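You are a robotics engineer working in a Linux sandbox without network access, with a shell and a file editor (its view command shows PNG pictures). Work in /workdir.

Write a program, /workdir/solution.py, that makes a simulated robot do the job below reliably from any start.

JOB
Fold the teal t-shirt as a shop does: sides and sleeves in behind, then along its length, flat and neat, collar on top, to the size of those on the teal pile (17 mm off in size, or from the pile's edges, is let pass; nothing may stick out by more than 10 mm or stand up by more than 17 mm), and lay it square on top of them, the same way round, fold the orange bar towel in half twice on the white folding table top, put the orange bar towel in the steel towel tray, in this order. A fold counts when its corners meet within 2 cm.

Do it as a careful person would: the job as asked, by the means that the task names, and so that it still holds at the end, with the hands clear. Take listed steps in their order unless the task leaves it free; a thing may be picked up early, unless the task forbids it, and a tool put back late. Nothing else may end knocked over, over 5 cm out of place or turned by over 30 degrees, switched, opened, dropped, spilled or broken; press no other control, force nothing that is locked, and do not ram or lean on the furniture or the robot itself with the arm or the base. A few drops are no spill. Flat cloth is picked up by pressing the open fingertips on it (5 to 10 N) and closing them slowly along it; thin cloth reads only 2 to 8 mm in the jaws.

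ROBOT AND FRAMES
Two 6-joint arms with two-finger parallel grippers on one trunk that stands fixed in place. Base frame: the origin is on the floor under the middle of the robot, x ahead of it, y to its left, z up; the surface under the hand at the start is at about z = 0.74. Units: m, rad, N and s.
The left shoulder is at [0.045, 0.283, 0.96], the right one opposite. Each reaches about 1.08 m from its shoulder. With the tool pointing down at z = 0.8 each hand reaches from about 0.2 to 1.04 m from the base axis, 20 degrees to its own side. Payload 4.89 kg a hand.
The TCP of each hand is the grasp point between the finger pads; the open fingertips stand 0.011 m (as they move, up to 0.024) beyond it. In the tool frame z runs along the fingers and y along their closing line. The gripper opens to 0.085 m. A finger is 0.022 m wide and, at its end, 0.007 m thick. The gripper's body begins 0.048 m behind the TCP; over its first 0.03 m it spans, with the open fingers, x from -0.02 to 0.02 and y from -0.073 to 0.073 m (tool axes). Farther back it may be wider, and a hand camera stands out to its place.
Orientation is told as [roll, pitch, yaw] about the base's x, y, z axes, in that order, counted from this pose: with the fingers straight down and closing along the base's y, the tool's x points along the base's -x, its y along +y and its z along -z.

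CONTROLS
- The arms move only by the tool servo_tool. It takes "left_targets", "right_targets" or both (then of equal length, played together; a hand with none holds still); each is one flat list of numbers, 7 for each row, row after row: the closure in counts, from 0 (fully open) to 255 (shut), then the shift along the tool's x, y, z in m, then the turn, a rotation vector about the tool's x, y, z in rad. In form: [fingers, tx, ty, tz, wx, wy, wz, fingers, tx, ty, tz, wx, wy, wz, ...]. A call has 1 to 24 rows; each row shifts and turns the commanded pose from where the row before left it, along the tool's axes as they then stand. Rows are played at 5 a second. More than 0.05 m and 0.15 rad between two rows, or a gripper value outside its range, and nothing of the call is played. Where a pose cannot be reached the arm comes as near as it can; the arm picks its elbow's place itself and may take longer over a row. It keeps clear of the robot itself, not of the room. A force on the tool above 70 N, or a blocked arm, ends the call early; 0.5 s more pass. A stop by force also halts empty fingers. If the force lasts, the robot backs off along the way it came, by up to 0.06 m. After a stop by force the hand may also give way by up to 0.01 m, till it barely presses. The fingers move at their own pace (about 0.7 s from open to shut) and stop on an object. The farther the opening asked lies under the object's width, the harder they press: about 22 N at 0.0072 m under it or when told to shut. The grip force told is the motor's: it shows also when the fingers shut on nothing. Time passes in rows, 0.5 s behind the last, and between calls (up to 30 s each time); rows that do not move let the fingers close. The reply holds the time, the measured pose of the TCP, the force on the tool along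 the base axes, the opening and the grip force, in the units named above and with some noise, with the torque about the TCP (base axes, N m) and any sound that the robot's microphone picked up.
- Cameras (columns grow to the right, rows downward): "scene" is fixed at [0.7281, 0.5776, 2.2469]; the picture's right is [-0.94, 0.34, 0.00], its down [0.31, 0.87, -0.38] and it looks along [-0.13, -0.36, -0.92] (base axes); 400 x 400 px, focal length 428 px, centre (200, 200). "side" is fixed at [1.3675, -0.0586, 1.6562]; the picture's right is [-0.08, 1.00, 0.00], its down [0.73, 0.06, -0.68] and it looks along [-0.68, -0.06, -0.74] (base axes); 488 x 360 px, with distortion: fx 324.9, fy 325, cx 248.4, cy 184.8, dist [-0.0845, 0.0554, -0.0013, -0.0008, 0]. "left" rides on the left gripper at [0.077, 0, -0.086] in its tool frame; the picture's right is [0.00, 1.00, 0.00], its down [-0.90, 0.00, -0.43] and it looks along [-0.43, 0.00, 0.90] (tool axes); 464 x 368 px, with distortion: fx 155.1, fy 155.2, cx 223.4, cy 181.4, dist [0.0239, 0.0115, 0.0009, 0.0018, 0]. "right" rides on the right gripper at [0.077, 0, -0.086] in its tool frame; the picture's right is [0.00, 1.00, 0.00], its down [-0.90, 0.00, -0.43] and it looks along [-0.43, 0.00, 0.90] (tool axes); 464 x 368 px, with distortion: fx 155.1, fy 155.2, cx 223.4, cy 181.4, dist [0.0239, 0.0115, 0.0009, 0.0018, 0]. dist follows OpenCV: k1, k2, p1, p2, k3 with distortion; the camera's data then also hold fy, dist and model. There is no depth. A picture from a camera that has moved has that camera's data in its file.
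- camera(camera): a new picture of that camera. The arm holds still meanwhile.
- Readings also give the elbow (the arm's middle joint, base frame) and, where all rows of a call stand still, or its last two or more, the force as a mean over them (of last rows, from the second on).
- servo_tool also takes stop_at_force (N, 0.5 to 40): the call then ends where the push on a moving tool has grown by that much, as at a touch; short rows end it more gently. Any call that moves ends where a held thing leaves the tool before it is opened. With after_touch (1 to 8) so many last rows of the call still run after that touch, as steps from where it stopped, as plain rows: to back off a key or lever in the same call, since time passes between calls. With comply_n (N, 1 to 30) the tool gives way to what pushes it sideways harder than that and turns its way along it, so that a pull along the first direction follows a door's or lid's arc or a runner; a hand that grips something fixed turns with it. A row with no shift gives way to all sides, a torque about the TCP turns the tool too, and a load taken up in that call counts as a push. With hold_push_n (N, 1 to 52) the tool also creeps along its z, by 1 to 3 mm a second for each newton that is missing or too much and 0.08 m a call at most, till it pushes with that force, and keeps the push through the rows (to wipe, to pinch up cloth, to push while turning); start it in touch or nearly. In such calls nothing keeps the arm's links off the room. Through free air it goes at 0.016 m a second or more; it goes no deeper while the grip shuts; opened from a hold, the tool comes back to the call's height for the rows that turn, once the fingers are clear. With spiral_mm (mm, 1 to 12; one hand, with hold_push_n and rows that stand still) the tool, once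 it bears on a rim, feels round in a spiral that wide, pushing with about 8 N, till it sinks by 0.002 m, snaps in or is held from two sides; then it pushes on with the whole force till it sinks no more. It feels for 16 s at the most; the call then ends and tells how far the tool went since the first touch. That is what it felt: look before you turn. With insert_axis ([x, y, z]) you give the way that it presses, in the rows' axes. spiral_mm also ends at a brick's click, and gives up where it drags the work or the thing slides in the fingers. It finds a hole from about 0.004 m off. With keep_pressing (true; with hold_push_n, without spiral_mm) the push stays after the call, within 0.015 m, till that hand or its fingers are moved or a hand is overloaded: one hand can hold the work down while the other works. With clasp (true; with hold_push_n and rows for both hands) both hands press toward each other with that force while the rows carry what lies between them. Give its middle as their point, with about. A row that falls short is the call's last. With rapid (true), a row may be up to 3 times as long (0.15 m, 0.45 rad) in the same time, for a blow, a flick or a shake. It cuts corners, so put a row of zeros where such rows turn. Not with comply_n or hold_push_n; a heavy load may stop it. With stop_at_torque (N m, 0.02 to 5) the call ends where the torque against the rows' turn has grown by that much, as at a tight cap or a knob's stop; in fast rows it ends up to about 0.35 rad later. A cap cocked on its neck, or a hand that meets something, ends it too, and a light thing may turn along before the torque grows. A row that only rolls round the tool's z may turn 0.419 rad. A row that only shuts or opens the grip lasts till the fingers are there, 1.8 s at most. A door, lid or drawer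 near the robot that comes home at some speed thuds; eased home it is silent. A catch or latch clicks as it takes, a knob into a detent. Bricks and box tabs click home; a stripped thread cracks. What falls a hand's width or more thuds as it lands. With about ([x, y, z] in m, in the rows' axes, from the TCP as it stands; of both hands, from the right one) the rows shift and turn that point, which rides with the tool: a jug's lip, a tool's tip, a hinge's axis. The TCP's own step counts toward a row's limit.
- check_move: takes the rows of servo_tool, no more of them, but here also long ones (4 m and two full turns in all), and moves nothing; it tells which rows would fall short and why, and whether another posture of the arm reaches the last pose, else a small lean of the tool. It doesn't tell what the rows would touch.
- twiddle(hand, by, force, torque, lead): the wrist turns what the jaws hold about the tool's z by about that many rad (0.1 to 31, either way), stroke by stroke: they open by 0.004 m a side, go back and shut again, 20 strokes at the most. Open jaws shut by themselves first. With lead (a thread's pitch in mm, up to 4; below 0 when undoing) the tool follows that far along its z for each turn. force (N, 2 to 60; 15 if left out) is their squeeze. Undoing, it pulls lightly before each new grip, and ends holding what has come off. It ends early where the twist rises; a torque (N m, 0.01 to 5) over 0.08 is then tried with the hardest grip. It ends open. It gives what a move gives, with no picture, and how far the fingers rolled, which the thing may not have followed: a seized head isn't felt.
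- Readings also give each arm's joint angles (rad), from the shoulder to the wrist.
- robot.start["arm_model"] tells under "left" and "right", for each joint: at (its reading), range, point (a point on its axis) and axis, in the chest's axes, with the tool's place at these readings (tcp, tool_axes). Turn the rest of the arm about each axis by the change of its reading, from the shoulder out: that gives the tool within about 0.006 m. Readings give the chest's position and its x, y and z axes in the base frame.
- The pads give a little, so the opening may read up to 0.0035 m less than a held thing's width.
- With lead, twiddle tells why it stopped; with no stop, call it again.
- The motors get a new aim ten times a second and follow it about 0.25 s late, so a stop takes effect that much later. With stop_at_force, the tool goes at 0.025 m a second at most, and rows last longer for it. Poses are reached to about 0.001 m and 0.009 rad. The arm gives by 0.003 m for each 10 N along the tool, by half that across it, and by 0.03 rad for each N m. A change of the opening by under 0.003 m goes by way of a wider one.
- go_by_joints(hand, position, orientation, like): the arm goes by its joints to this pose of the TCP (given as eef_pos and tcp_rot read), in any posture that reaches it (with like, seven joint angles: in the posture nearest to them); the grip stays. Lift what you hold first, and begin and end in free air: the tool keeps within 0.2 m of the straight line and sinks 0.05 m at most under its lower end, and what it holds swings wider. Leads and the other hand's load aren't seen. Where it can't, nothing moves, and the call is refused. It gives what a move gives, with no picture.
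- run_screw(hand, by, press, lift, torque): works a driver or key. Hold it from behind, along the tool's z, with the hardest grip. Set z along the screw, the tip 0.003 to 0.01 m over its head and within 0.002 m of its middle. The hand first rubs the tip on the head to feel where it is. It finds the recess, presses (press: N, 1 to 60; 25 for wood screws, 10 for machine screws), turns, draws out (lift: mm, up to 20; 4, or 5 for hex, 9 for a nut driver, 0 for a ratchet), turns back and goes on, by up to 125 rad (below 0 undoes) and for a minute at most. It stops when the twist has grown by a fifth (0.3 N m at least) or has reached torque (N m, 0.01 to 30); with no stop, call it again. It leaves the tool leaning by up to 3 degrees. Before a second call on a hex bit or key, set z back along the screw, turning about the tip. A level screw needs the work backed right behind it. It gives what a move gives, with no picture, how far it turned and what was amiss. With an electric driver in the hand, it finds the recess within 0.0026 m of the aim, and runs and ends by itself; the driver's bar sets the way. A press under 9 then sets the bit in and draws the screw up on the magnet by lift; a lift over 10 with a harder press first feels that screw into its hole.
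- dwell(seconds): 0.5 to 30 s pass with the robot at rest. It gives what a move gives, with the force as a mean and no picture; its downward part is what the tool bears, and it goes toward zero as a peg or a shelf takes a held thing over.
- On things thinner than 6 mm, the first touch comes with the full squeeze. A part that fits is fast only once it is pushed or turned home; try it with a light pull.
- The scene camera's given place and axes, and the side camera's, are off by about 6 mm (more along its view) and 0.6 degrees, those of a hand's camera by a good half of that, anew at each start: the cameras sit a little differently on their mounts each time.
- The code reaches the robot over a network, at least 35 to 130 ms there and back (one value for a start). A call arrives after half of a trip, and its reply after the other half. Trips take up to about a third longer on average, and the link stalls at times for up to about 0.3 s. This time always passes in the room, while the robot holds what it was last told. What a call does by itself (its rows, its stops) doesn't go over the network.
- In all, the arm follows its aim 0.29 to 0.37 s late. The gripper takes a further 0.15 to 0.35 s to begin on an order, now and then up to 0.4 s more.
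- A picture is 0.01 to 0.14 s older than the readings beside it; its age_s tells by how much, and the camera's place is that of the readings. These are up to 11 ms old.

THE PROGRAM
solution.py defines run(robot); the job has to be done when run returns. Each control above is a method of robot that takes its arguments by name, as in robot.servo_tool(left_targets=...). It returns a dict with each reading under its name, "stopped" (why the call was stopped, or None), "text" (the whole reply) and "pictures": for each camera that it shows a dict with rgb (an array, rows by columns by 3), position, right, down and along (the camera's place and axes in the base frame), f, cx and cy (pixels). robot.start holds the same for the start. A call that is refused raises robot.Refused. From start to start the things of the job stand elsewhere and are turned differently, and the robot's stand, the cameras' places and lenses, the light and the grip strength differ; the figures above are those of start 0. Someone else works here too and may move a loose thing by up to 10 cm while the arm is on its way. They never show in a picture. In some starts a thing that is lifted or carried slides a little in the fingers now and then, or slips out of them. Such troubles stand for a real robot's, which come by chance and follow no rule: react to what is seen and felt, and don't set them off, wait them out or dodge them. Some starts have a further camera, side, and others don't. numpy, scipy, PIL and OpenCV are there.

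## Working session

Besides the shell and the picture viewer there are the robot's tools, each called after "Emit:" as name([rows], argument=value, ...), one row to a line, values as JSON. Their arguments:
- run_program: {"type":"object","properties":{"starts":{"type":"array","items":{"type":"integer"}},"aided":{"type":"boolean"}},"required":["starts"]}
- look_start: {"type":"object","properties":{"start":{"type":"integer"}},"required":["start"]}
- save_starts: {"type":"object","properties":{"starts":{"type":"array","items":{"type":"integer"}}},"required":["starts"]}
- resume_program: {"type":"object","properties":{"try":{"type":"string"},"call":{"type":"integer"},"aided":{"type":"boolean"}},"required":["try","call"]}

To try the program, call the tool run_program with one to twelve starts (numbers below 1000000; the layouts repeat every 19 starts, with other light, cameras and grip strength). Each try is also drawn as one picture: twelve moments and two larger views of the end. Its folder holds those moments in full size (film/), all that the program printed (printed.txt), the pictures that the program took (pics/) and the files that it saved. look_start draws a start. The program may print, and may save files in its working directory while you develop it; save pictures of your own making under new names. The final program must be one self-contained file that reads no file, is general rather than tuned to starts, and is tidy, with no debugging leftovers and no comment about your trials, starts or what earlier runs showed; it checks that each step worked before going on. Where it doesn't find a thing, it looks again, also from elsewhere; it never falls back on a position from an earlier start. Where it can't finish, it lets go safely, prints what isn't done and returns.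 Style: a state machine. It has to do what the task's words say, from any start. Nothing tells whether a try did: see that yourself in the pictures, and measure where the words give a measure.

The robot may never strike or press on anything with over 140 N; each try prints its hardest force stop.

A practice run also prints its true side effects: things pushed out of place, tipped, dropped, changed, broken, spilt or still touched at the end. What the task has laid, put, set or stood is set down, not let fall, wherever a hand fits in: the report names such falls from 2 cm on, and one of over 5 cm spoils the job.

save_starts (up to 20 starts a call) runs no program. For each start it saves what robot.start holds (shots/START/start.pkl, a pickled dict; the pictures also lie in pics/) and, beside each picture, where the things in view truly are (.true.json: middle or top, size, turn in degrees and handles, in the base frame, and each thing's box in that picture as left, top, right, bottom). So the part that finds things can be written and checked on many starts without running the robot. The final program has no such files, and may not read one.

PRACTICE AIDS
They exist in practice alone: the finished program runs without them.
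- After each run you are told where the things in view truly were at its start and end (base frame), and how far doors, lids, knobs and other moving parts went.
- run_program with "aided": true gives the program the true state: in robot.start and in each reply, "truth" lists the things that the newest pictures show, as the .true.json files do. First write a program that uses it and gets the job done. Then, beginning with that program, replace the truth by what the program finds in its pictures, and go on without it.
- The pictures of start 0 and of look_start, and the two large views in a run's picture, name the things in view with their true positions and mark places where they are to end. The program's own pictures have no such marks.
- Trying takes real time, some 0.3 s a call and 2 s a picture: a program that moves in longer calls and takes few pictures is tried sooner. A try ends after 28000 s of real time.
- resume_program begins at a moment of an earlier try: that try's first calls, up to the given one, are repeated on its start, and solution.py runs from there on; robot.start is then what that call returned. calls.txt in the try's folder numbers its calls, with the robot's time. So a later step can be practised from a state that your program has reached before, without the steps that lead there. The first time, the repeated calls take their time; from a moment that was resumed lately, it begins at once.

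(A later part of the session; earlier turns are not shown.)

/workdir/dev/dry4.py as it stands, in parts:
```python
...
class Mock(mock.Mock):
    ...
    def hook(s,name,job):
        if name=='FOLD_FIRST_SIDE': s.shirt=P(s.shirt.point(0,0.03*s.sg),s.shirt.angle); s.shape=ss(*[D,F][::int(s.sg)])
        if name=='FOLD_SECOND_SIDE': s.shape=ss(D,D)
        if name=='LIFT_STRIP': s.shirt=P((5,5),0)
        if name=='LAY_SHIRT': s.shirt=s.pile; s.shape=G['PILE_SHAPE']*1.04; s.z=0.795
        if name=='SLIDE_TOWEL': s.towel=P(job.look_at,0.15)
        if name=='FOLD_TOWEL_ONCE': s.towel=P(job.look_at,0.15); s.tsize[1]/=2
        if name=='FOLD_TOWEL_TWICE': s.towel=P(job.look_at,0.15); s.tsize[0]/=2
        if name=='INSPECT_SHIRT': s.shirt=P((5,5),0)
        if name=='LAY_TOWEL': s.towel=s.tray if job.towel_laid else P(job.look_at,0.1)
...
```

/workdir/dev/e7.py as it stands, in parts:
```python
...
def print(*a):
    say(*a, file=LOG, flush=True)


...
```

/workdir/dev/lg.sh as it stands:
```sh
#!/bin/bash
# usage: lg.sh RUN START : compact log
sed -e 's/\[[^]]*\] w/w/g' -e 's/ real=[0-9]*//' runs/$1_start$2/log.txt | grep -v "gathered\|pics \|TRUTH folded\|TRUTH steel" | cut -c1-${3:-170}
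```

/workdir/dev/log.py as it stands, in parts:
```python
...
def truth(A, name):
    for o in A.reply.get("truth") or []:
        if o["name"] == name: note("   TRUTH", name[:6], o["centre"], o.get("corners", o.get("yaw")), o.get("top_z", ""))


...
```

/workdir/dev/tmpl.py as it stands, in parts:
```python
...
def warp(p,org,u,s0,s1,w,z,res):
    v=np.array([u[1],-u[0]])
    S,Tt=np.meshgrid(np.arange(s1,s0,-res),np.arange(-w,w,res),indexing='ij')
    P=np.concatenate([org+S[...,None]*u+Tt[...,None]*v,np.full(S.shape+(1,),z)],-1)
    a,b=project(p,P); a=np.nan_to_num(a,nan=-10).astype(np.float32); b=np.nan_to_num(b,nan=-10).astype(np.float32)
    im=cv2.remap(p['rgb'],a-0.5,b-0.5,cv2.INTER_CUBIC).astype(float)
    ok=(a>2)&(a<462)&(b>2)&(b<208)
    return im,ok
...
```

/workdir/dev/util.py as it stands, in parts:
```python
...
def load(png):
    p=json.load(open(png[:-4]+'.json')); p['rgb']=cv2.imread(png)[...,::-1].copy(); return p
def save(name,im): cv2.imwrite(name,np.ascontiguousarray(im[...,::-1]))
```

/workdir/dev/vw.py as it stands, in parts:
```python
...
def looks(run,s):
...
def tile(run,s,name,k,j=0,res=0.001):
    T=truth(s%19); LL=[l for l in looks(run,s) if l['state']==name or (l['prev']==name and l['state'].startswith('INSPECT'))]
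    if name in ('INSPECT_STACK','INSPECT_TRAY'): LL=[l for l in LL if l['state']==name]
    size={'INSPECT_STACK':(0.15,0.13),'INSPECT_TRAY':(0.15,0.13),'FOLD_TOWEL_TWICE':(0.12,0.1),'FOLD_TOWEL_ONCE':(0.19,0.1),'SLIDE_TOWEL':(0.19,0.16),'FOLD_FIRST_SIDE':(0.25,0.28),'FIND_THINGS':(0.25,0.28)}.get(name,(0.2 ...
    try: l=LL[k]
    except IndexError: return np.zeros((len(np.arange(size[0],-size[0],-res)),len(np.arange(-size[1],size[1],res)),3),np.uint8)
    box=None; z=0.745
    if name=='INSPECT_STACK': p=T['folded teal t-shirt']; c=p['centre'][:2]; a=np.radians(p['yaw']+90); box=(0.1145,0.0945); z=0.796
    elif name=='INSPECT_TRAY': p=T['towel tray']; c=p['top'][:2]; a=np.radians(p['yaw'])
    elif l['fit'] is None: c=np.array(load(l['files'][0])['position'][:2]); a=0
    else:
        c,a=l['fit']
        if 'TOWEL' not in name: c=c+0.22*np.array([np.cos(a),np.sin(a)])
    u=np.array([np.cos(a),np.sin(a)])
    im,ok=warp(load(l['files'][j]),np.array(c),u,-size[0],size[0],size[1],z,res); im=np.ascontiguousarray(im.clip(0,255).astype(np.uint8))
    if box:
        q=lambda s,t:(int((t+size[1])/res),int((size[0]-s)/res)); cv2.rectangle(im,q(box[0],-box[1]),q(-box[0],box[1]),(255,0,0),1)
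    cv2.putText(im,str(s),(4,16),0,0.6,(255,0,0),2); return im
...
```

View /workdir/dev/o0.png

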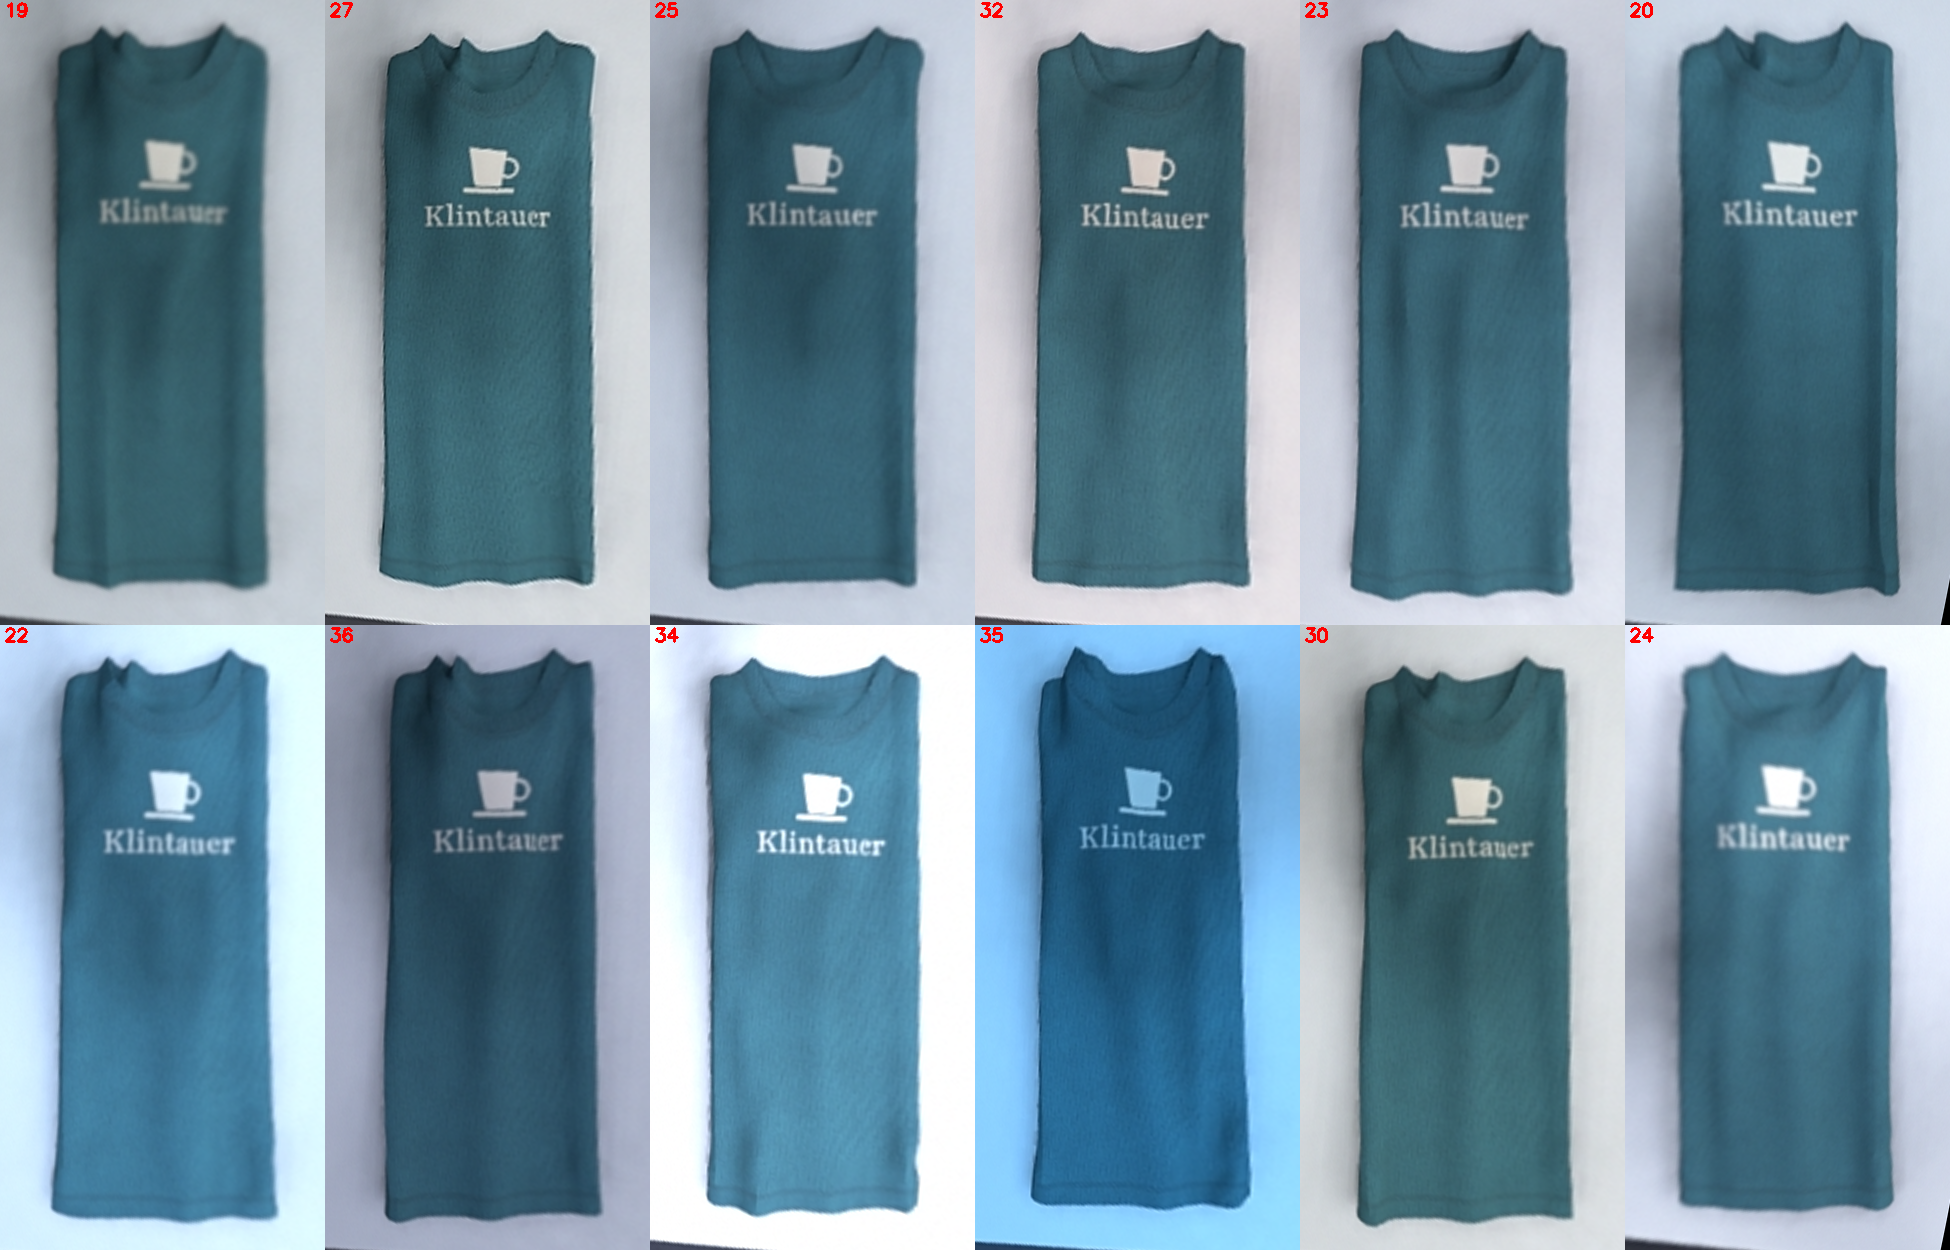

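View /workdir/dev/o.png

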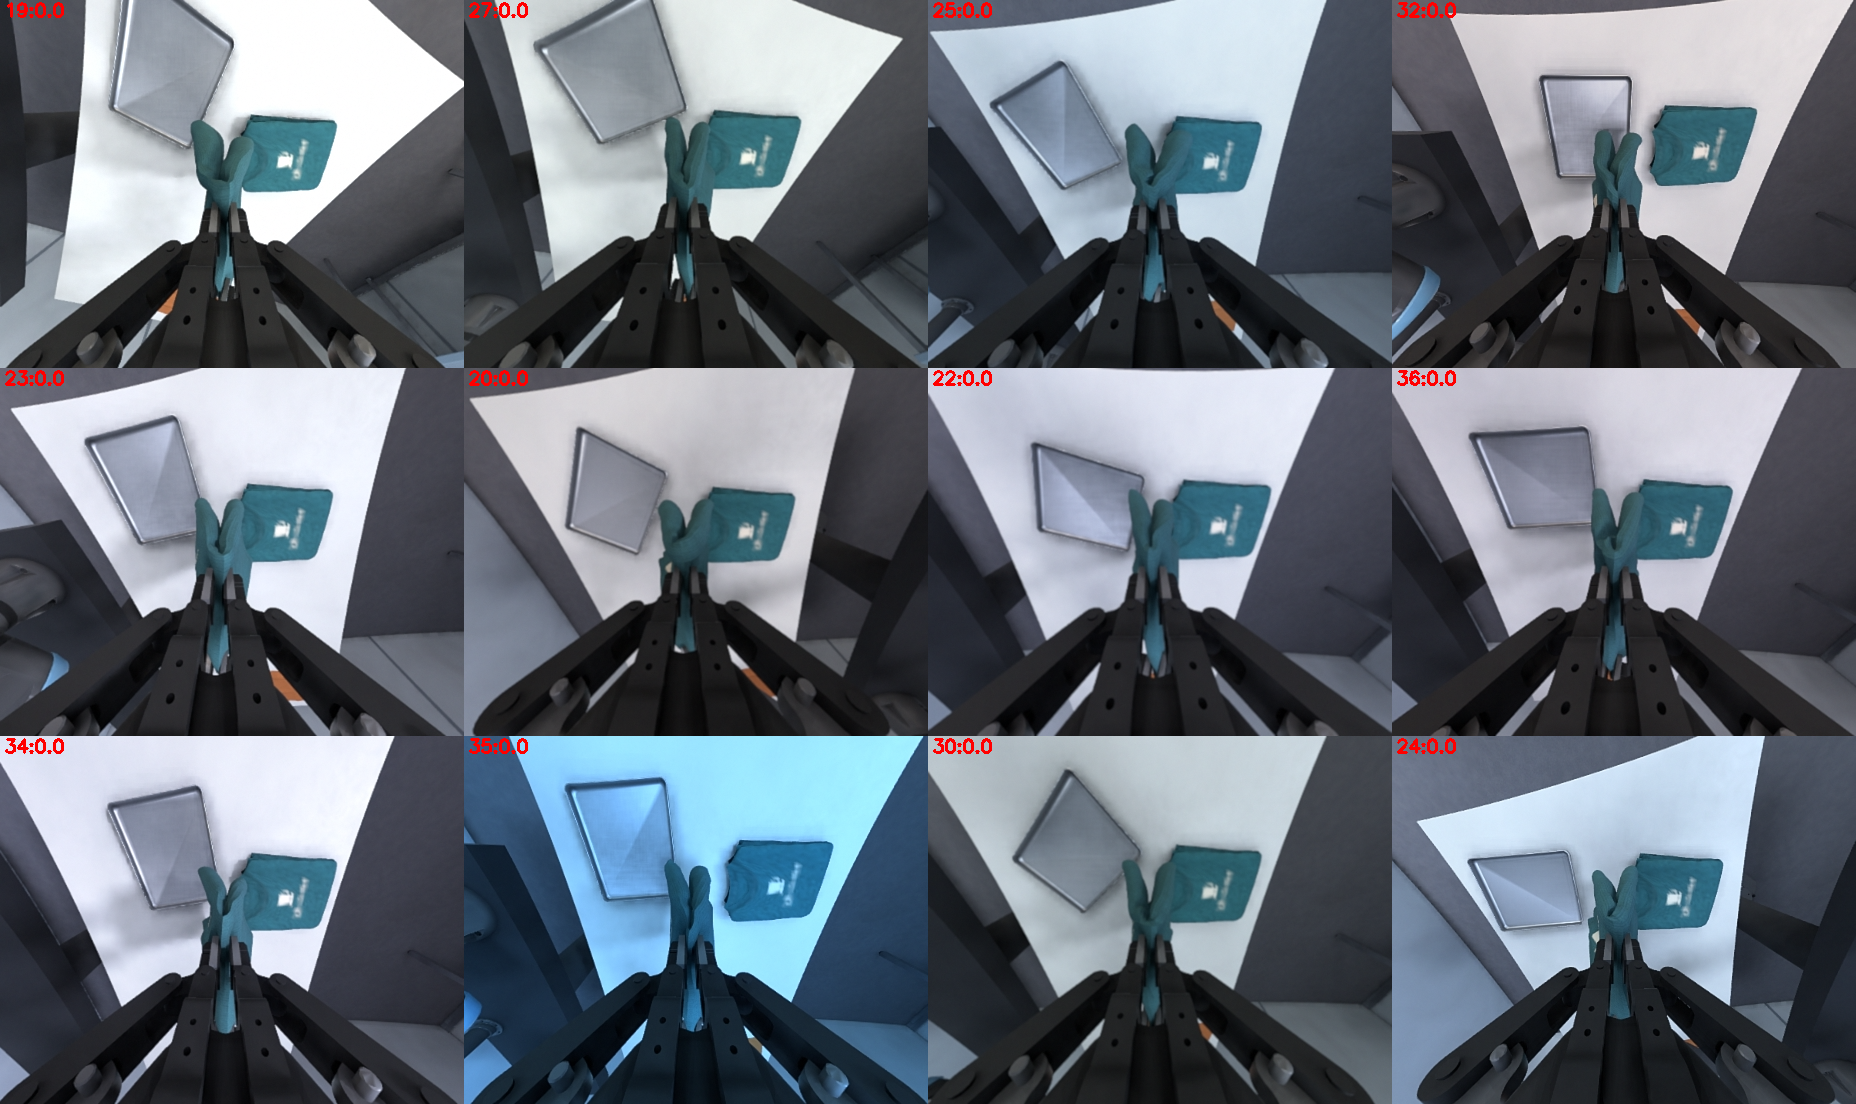

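```bash
cd /workdir && cat > dev/sk.py <<'E'
"""sk.py RUN starts: pose of the print and outline of each stack in the true pile's frame (mm; +right = near-hand side)"""
import sys; sys.path.insert(0,'dev')
from vw import *
def measure(run,s,k=-1):
    T=truth(s%19); LL=[l for l in looks(run,s) if 'STACK' in l['state'] and l['state']!='STACK_SHIRT']
    if not LL: return None
    p=T['folded teal t-shirt']; c=np.array(p['centre'][:2]); a=np.radians(p['yaw']+90); u=np.array([np.cos(a),np.sin(a)]); res=0.0005; R=[]; ims=[]
    for f in LL[k]['files']:
        im,ok=warp(load(f),c,u,-0.16,0.16,0.14,0.797,res); im=im.clip(0,255); ims.append(im)
        w=np.median(im.reshape(-1,3)[im.reshape(-1,3).min(1)>np.percentile(im.min(2),85)],axis=0); n=im/w
        t=cv2.GaussianBlur((n[...,1]-n[...,0])/(n[...,1]+n[...,0]+0.08),(0,0),1.5); m=(t>0.4*np.median(t[t>0.17])).astype(np.uint8)
        C=max(cv2.findContours(m,cv2.RETR_EXTERNAL,cv2.CHAIN_APPROX_NONE)[0],key=cv2.contourArea); full=cv2.drawContours(m*0,[C],-1,1,-1)
        g=n[...,0]*cv2.erode(full,np.ones((41,41),np.uint8)); hi=np.percentile(g[g>0],99.5); lo=np.median(g[g>0]); L=g>(0.45*hi+0.55*lo)
        ys,xs=np.nonzero(L); X=xs*res-0.14; Y=0.16-ys*res
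        cx,cy=X.mean(),Y.mean()
        best=max(np.radians(np.arange(-12,12,0.25)),key=lambda th:(np.histogram((Y-cy)*np.cos(th)+(X-cx)*np.sin(th),bins=np.arange(-.08,.08,.001))[0]**2).sum())
        P=C[:,0]; PX=P[:,0]*res-0.14; PY=0.16-P[:,1]*res
        def side(y0,y1): q=PX[(PY>y0)&(PY<y1)]; return q.min(),q.max()
        e=np.percentile(PY,3)
        R.append([cx,cy,np.degrees(best)/1000,*side(0.03,0.1),*side(e+0.015,e+0.04),PY.min(),PY.max()])
    return 1000*np.mean(R,0),ims
if __name__=='__main__':
    for run,S in zip(sys.argv[1::2],sys.argv[2::2]):
        for s in eval(S):
            r=measure(run,s)
            if r is None: continue
            r=r[0]; L=open(f'runs/{run}_start{s}/log.txt').read(); sl=re.findall(r'slope early (\S+) short (\S+)',L); tz=re.findall(r'TRUTH teal.* (0\.\d+)\n',L)
            print(run,'%4d L%2d'%(s,s%19),'print x%5.1f y%5.1f cw%5.1f | collar %4.0f %4.0f w%4.0f c%4.0f| fold %4.0f %4.0f w%4.0f c%4.0f| len %4.0f %4.0f %4.0f'%(*r[:5],r[4]-r[3],(r[4]+r[3])/2,*r[5:7],r[6]-r[5],(r[6]+r[5])/2,*r[7:],r[8]-r[7]),*(sl[-1] if sl else ''),*tz[-1:],L.split('\n')[0][:90] if run>'013' else '')
E
python dev/sk.py 010 "[10,5,7,2,18,6,14,3,9,0,13,16]" 011 "[1,10,5,7,4,2,17,6,14,3,0,16]" 014 "[20,24,23,30,36,27,34,25,19,22,32,35]"
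```

```text
010   10 L10 print x -5.6 y-14.6 cw  1.2 | collar  -96  100 w 196 c   2| fold  -93   88 w 181 c  -2| len -127  101  228 0.815 
010    5 L 5 print x  0.9 y-26.7 cw  0.3 | collar  -98  113 w 211 c   8| fold  -90   92 w 182 c   1| len -124   98  222 0.81 
010    7 L 7 print x  7.5 y-21.9 cw  1.3 | collar  -96  110 w 206 c   7| fold  -91   92 w 182 c   0| len -128  101  229 0.816 
010    2 L 2 print x 13.3 y -6.9 cw  2.2 | collar  -97  110 w 207 c   7| fold  -88   90 w 178 c   1| len -116  114  230 0.81 
010   18 L18 print x  1.2 y-18.9 cw -4.8 | collar  -98   99 w 196 c   0| fold  -84   89 w 172 c   3| len -117  110  226 0.814 
010    6 L 6 print x 13.0 y-12.3 cw  5.1 | collar  -94  102 w 196 c   4| fold  -88   93 w 181 c   2| len -118  111  229 0.811 
010   14 L14 print x  8.5 y-23.4 cw  1.0 | collar -101  105 w 206 c   2| fold  -89   91 w 180 c   1| len -126  106  232 0.812 
010    3 L 3 print x  0.3 y -6.3 cw -3.8 | collar -102   95 w 197 c  -4| fold  -92   96 w 188 c   2| len -123  118  241 0.821 
010    9 L 9 print x  5.7 y-27.8 cw -1.8 | collar  -98   94 w 192 c  -2| fold  -87   90 w 177 c   2| len -123  102  225 0.81 
010    0 L 0 print x  9.3 y-17.5 cw  3.1 | collar -105  113 w 218 c   4| fold  -91   95 w 186 c   2| len -121  109  230 0.812 
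010   13 L13 print x  9.6 y-26.2 cw -2.1 | collar -104   97 w 202 c  -3| fold  -93   92 w 185 c  -0| len -128  104  232 0.81 
010   16 L16 print x  6.0 y-21.0 cw  2.3 | collar  -98  105 w 203 c   4| fold  -89   90 w 178 c   0| len -124  101  225 0.811 
011    1 L 1 print x  6.9 y  2.4 cw  0.5 | collar  -93  100 w 193 c   4| fold  -87   84 w 171 c  -2| len -113  116  229 0.811 
011   10 L10 print x  6.4 y -1.9 cw -1.1 | collar  -86   98 w 184 c   6| fold  -85   87 w 172 c   1| len -118  116  234 0.81 
011    5 L 5 print x  0.9 y -9.7 cw -4.4 | collar  -98  102 w 200 c   2| fold  -87   85 w 172 c  -1| len -117  112  229 0.812 
011    7 L 7 print x 12.3 y -4.4 cw -1.1 | collar  -91  107 w 198 c   8| fold  -90   92 w 182 c   1| len -114  116  230 0.814 
011    4 L 4 print x  6.2 y  0.9 cw  1.9 | collar  -90   99 w 189 c   5| fold  -89   84 w 173 c  -3| len -116  118  234 0.812 
011    2 L 2 print x  7.6 y  6.9 cw  3.8 | collar  -98   98 w 197 c  -0| fold  -91   81 w 172 c  -5| len -106  119  224 0.812 
011   17 L17 print x 14.5 y -3.7 cw  4.8 | collar  -95  106 w 201 c   6| fold  -89   92 w 180 c   1| len -115  122  236 0.812 
011    6 L 6 print x  5.0 y  6.1 cw  2.8 | collar -107  102 w 209 c  -3| fold  -92   87 w 178 c  -2| len -109  121  229 0.812 
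011   14 L14 print x 15.9 y-16.6 cw  0.1 | collar -103  110 w 213 c   3| fold  -90   91 w 181 c   1| len -120  113  234 0.813 
011    3 L 3 print x 15.0 y -9.3 cw  4.6 | collar  -97  118 w 216 c  11| fold  -87   94 w 181 c   4| len -118  118  236 0.811 
011    0 L 0 print x 11.0 y -9.4 cw -2.1 | collar  -94  100 w 194 c   3| fold  -84   83 w 166 c  -1| len -115  116  232 0.809 
numpy/_core/fromnumeric.py:3860: RuntimeWarning: Mean of empty slice.
  return _methods._mean(a, axis=axis, dtype=dtype,
numpy/_core/_methods.py:136: RuntimeWarning: invalid value encountered in divide
  ret = um.true_divide(
numpy/_core/_methods.py:144: RuntimeWarning: invalid value encountered in scalar divide
  ret = ret.dtype.type(ret / rcount)
Traceback (most recent call last):
  File "/workdir/dev/sk.py", line 25, in <module>
    r=measure(run,s)
  File "/workdir/dev/sk.py", line 12, in measure
    C=max(cv2.findContours(m,cv2.RETR_EXTERNAL,cv2.CHAIN_APPROX_NONE)[0],key=cv2.contourArea); full=cv2.drawContours(m*0,[C],-1,1,-1)
ValueError: max() iterable argument is empty
```

```bash
cd /workdir && python dev/sk.py 014 "[20,24,23,30,36,27,34,25,19,22,32,35]"
```

```text
014   20 L 1 print x  1.0 y  3.0 cw -0.5 | collar -100  101 w 201 c   0| fold  -82   81 w 163 c  -1| len -114  116  230 0.00 0.00 {'PEEL': 0.0}
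014   24 L 5 print x  3.1 y -5.4 cw  0.2 | collar  -89   96 w 185 c   4| fold  -85   83 w 168 c  -1| len -117  115  232 0.00 0.00 {'PEEL': 0.15}
014   23 L 4 print x -4.7 y -9.3 cw  0.5 | collar  -91   91 w 182 c   0| fold  -94   78 w 172 c  -8| len -129  115  244 0.00 0.00 {'PEEL': 0.0}
014   30 L11 print x  5.9 y -9.4 cw -1.9 | collar  -89   94 w 182 c   2| fold  -76   80 w 156 c   2| len -126  115  241 0.00 0.00 {'PEEL': 0.15}
014   36 L17 print x 11.9 y -1.6 cw  1.8 | collar  -87  102 w 189 c   8| fold  -79   84 w 163 c   3| len -126  124  250 0.03 0.00 {'PEEL': 0.15}
014   27 L 8 print x  6.4 y -1.5 cw  1.6 | collar  -86  101 w 187 c   8| fold  -83   90 w 173 c   3| len -126  120  247 0.04 0.00 {'PEEL': 0.0}
014   34 L15 print x 12.5 y-13.0 cw  4.2 | collar  -85  104 w 190 c  10| fold  -85   85 w 170 c  -0| len -126  117  243 0.05 0.00 {'PEEL': 0.15}
014   25 L 6 print x  3.7 y -8.0 cw -1.2 | collar -101  104 w 206 c   1| fold  -81   90 w 170 c   5| len -121  117  238 0.06 0.00 {'PEEL': 0.0}
014   19 L 0 print x 12.2 y  2.2 cw  4.0 | collar  -86  107 w 194 c  11| fold  -84   85 w 169 c   1| len -119  121  240 0.08 0.00 {'PEEL': 0.0}
014   22 L 3 print x 11.0 y -1.5 cw  4.9 | collar  -89  101 w 190 c   6| fold  -87   85 w 172 c  -1| len -116  121  237 0.08 0.01 {'PEEL': 0.15}
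014   32 L13 print x  8.2 y -6.4 cw  0.2 | collar  -89   96 w 186 c   3| fold  -81   86 w 167 c   3| len -113  116  229 0.08 0.06 {'PEEL': 0.0}
014   35 L16 print x  9.0 y-12.4 cw  2.9 | collar  -89  100 w 189 c   6| fold  -79   84 w 163 c   3| len -113  118  230 0.08 0.06 {'PEEL': 0.15}
```

```bash
cd /workdir && python - <<'E'
import sys; sys.path.insert(0,'dev')
from vw import *
rows=[]
for name in ('FOLD_FIRST_SIDE','FOLD_SECOND_SIDE'):
    ims=[]
    for s in [19,27,25,32,23,20,22,36,34,35,30,24]:
        l=[l for l in looks('014',s) if l['prev']==name and l['state']=='INSPECT_SHIRT'][-1]; c,a=l['fit']; u=np.array([np.cos(a),np.sin(a)])
        im,ok=warp(load(l['files'][0]),c,u,0.27,0.47,0.11,0.75,0.0007); im=im/np.percentile(im,95,axis=(0,1))*255; im=np.ascontiguousarray((255*(im.clip(0,255)/255)**0.7).astype(np.uint8)); cv2.putText(im,str(s),(4,16),0,0.6,(255,0,0),2); ims.append(im)
    rows.append([np.hstack(ims[:6]),np.hstack(ims[6:])])
save('dev/o.png',np.vstack([rows[0][0],rows[1][0],rows[0][1],rows[1][1]]))
E
for s in 19 27 25 32 23 20 22 36 34 35 30 24; do echo "$s: $(dev/lg.sh 014 $s | sed -n '1,/INSPECT_STACK/p' | grep -E 'carried' | sed -e 's/t=[0-9.]*//' -e 's/Fz[-0-9.]*//g' -e 's/  */ /g' -e 's/| //g' -e 's/carried//' | head -5 | tr '\n' ';')"; done
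```

```text
19:   r w3.1 f42 l w3.1 f42 ;  l w1.8 f42 r w3.5 f42 ;  l w6.9 f14 r w6.4 f14 ;  l w6.9 f13 r w6.4 f13 ;  l w6.9 f13 r w6.0 f14 ;
27:   r w3.7 f18 l w3.4 f27 ;  r w3.8 f23 l w3.6 f26 ;  l w7.2 f18 r w6.7 f22 ;  l w7.2 f18 r w6.7 f22 ;  l w7.2 f17 r w6.7 f21 ;
25:   r w3.5 f22 l w3.6 f22 ;  l w3.2 f22 r w3.0 f22 ;  l w6.3 f17 r w7.0 f15 ;  l w6.3 f16 r w6.5 f15 ;  l w6.3 f16 r w6.5 f14 ;
32:   l w3.7 f36 r w3.0 f44 ;  l w3.5 f44 r w4.1 f44 ;  l w5.4 f44 r w7.2 f24 ;  l w5.4 f44 r w7.2 f23 ;  l w5.4 f43 r w7.2 f24 ;
23:   l w3.8 f32 r w3.6 f32 ;  l w3.2 f32 r w3.1 f32 ;  l w7.1 f16 r w7.2 f18 ;  l w7.1 f16 r w6.7 f18 ;  l w7.1 f16 r w6.7 f18 ;
20:   r w3.9 f19 l w3.4 f25 ;  r w3.6 f25 l w3.3 f19 ;  r w6.4 f15 l w6.4 f15 ;  l w5.9 f14 r w6.4 f15 ;  l w5.9 f14 r w6.4 f15 ;
22:   r w3.6 f27 l w3.4 f27 ;  l w3.3 f27 r w3.9 f19 ;  l w7.5 f15 r w6.2 f16 ;  l w7.5 f14 r w6.2 f15 ;  l w7.5 f14 r w6.1 f15 ;
36:   r w3.3 f41 l w3.7 f41 ;  r w3.1 f41 l w3.3 f41 ;  l w7.3 f21 r w6.2 f16 ;  l w7.3 f21 r w6.2 f16 ;  l w7.3 f20 r w5.9 f15 ;
34:   r w3.7 f27 l w4.2 f18 ;  r w3.3 f27 l w4.1 f17 ;  l w7.2 f12 r w5.8 f19 ;  l w7.2 f12 r w5.8 f18 ;  l w7.2 f12 r w5.8 f19 ;
35:   l w3.2 f42 r w3.7 f16 ;  l w3.4 f41 r w3.7 f42 ;  l w6.3 f32 r w6.8 f17 ;  l w6.3 f32 r w6.3 f15 ;  l w6.3 f32 r w6.3 f14 ;
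30:   r w3.7 f31 l w2.9 f30 ;  r w3.5 f31 l w3.3 f31 ;  l w6.5 f16 r w6.7 f15 ;  l w6.5 f15 r w6.7 f15 ;  l w6.5 f16 r w6.5 f14 ;
24:   r w3.6 f22 l w4.1 f21 ;  r w3.0 f21 l w3.2 f22 ;  r w7.2 f15 l w7.7 f16 ;  l w7.1 f15 r w7.2 f14 ;  l w7.1 f14 r w7.2 f14 ;
```

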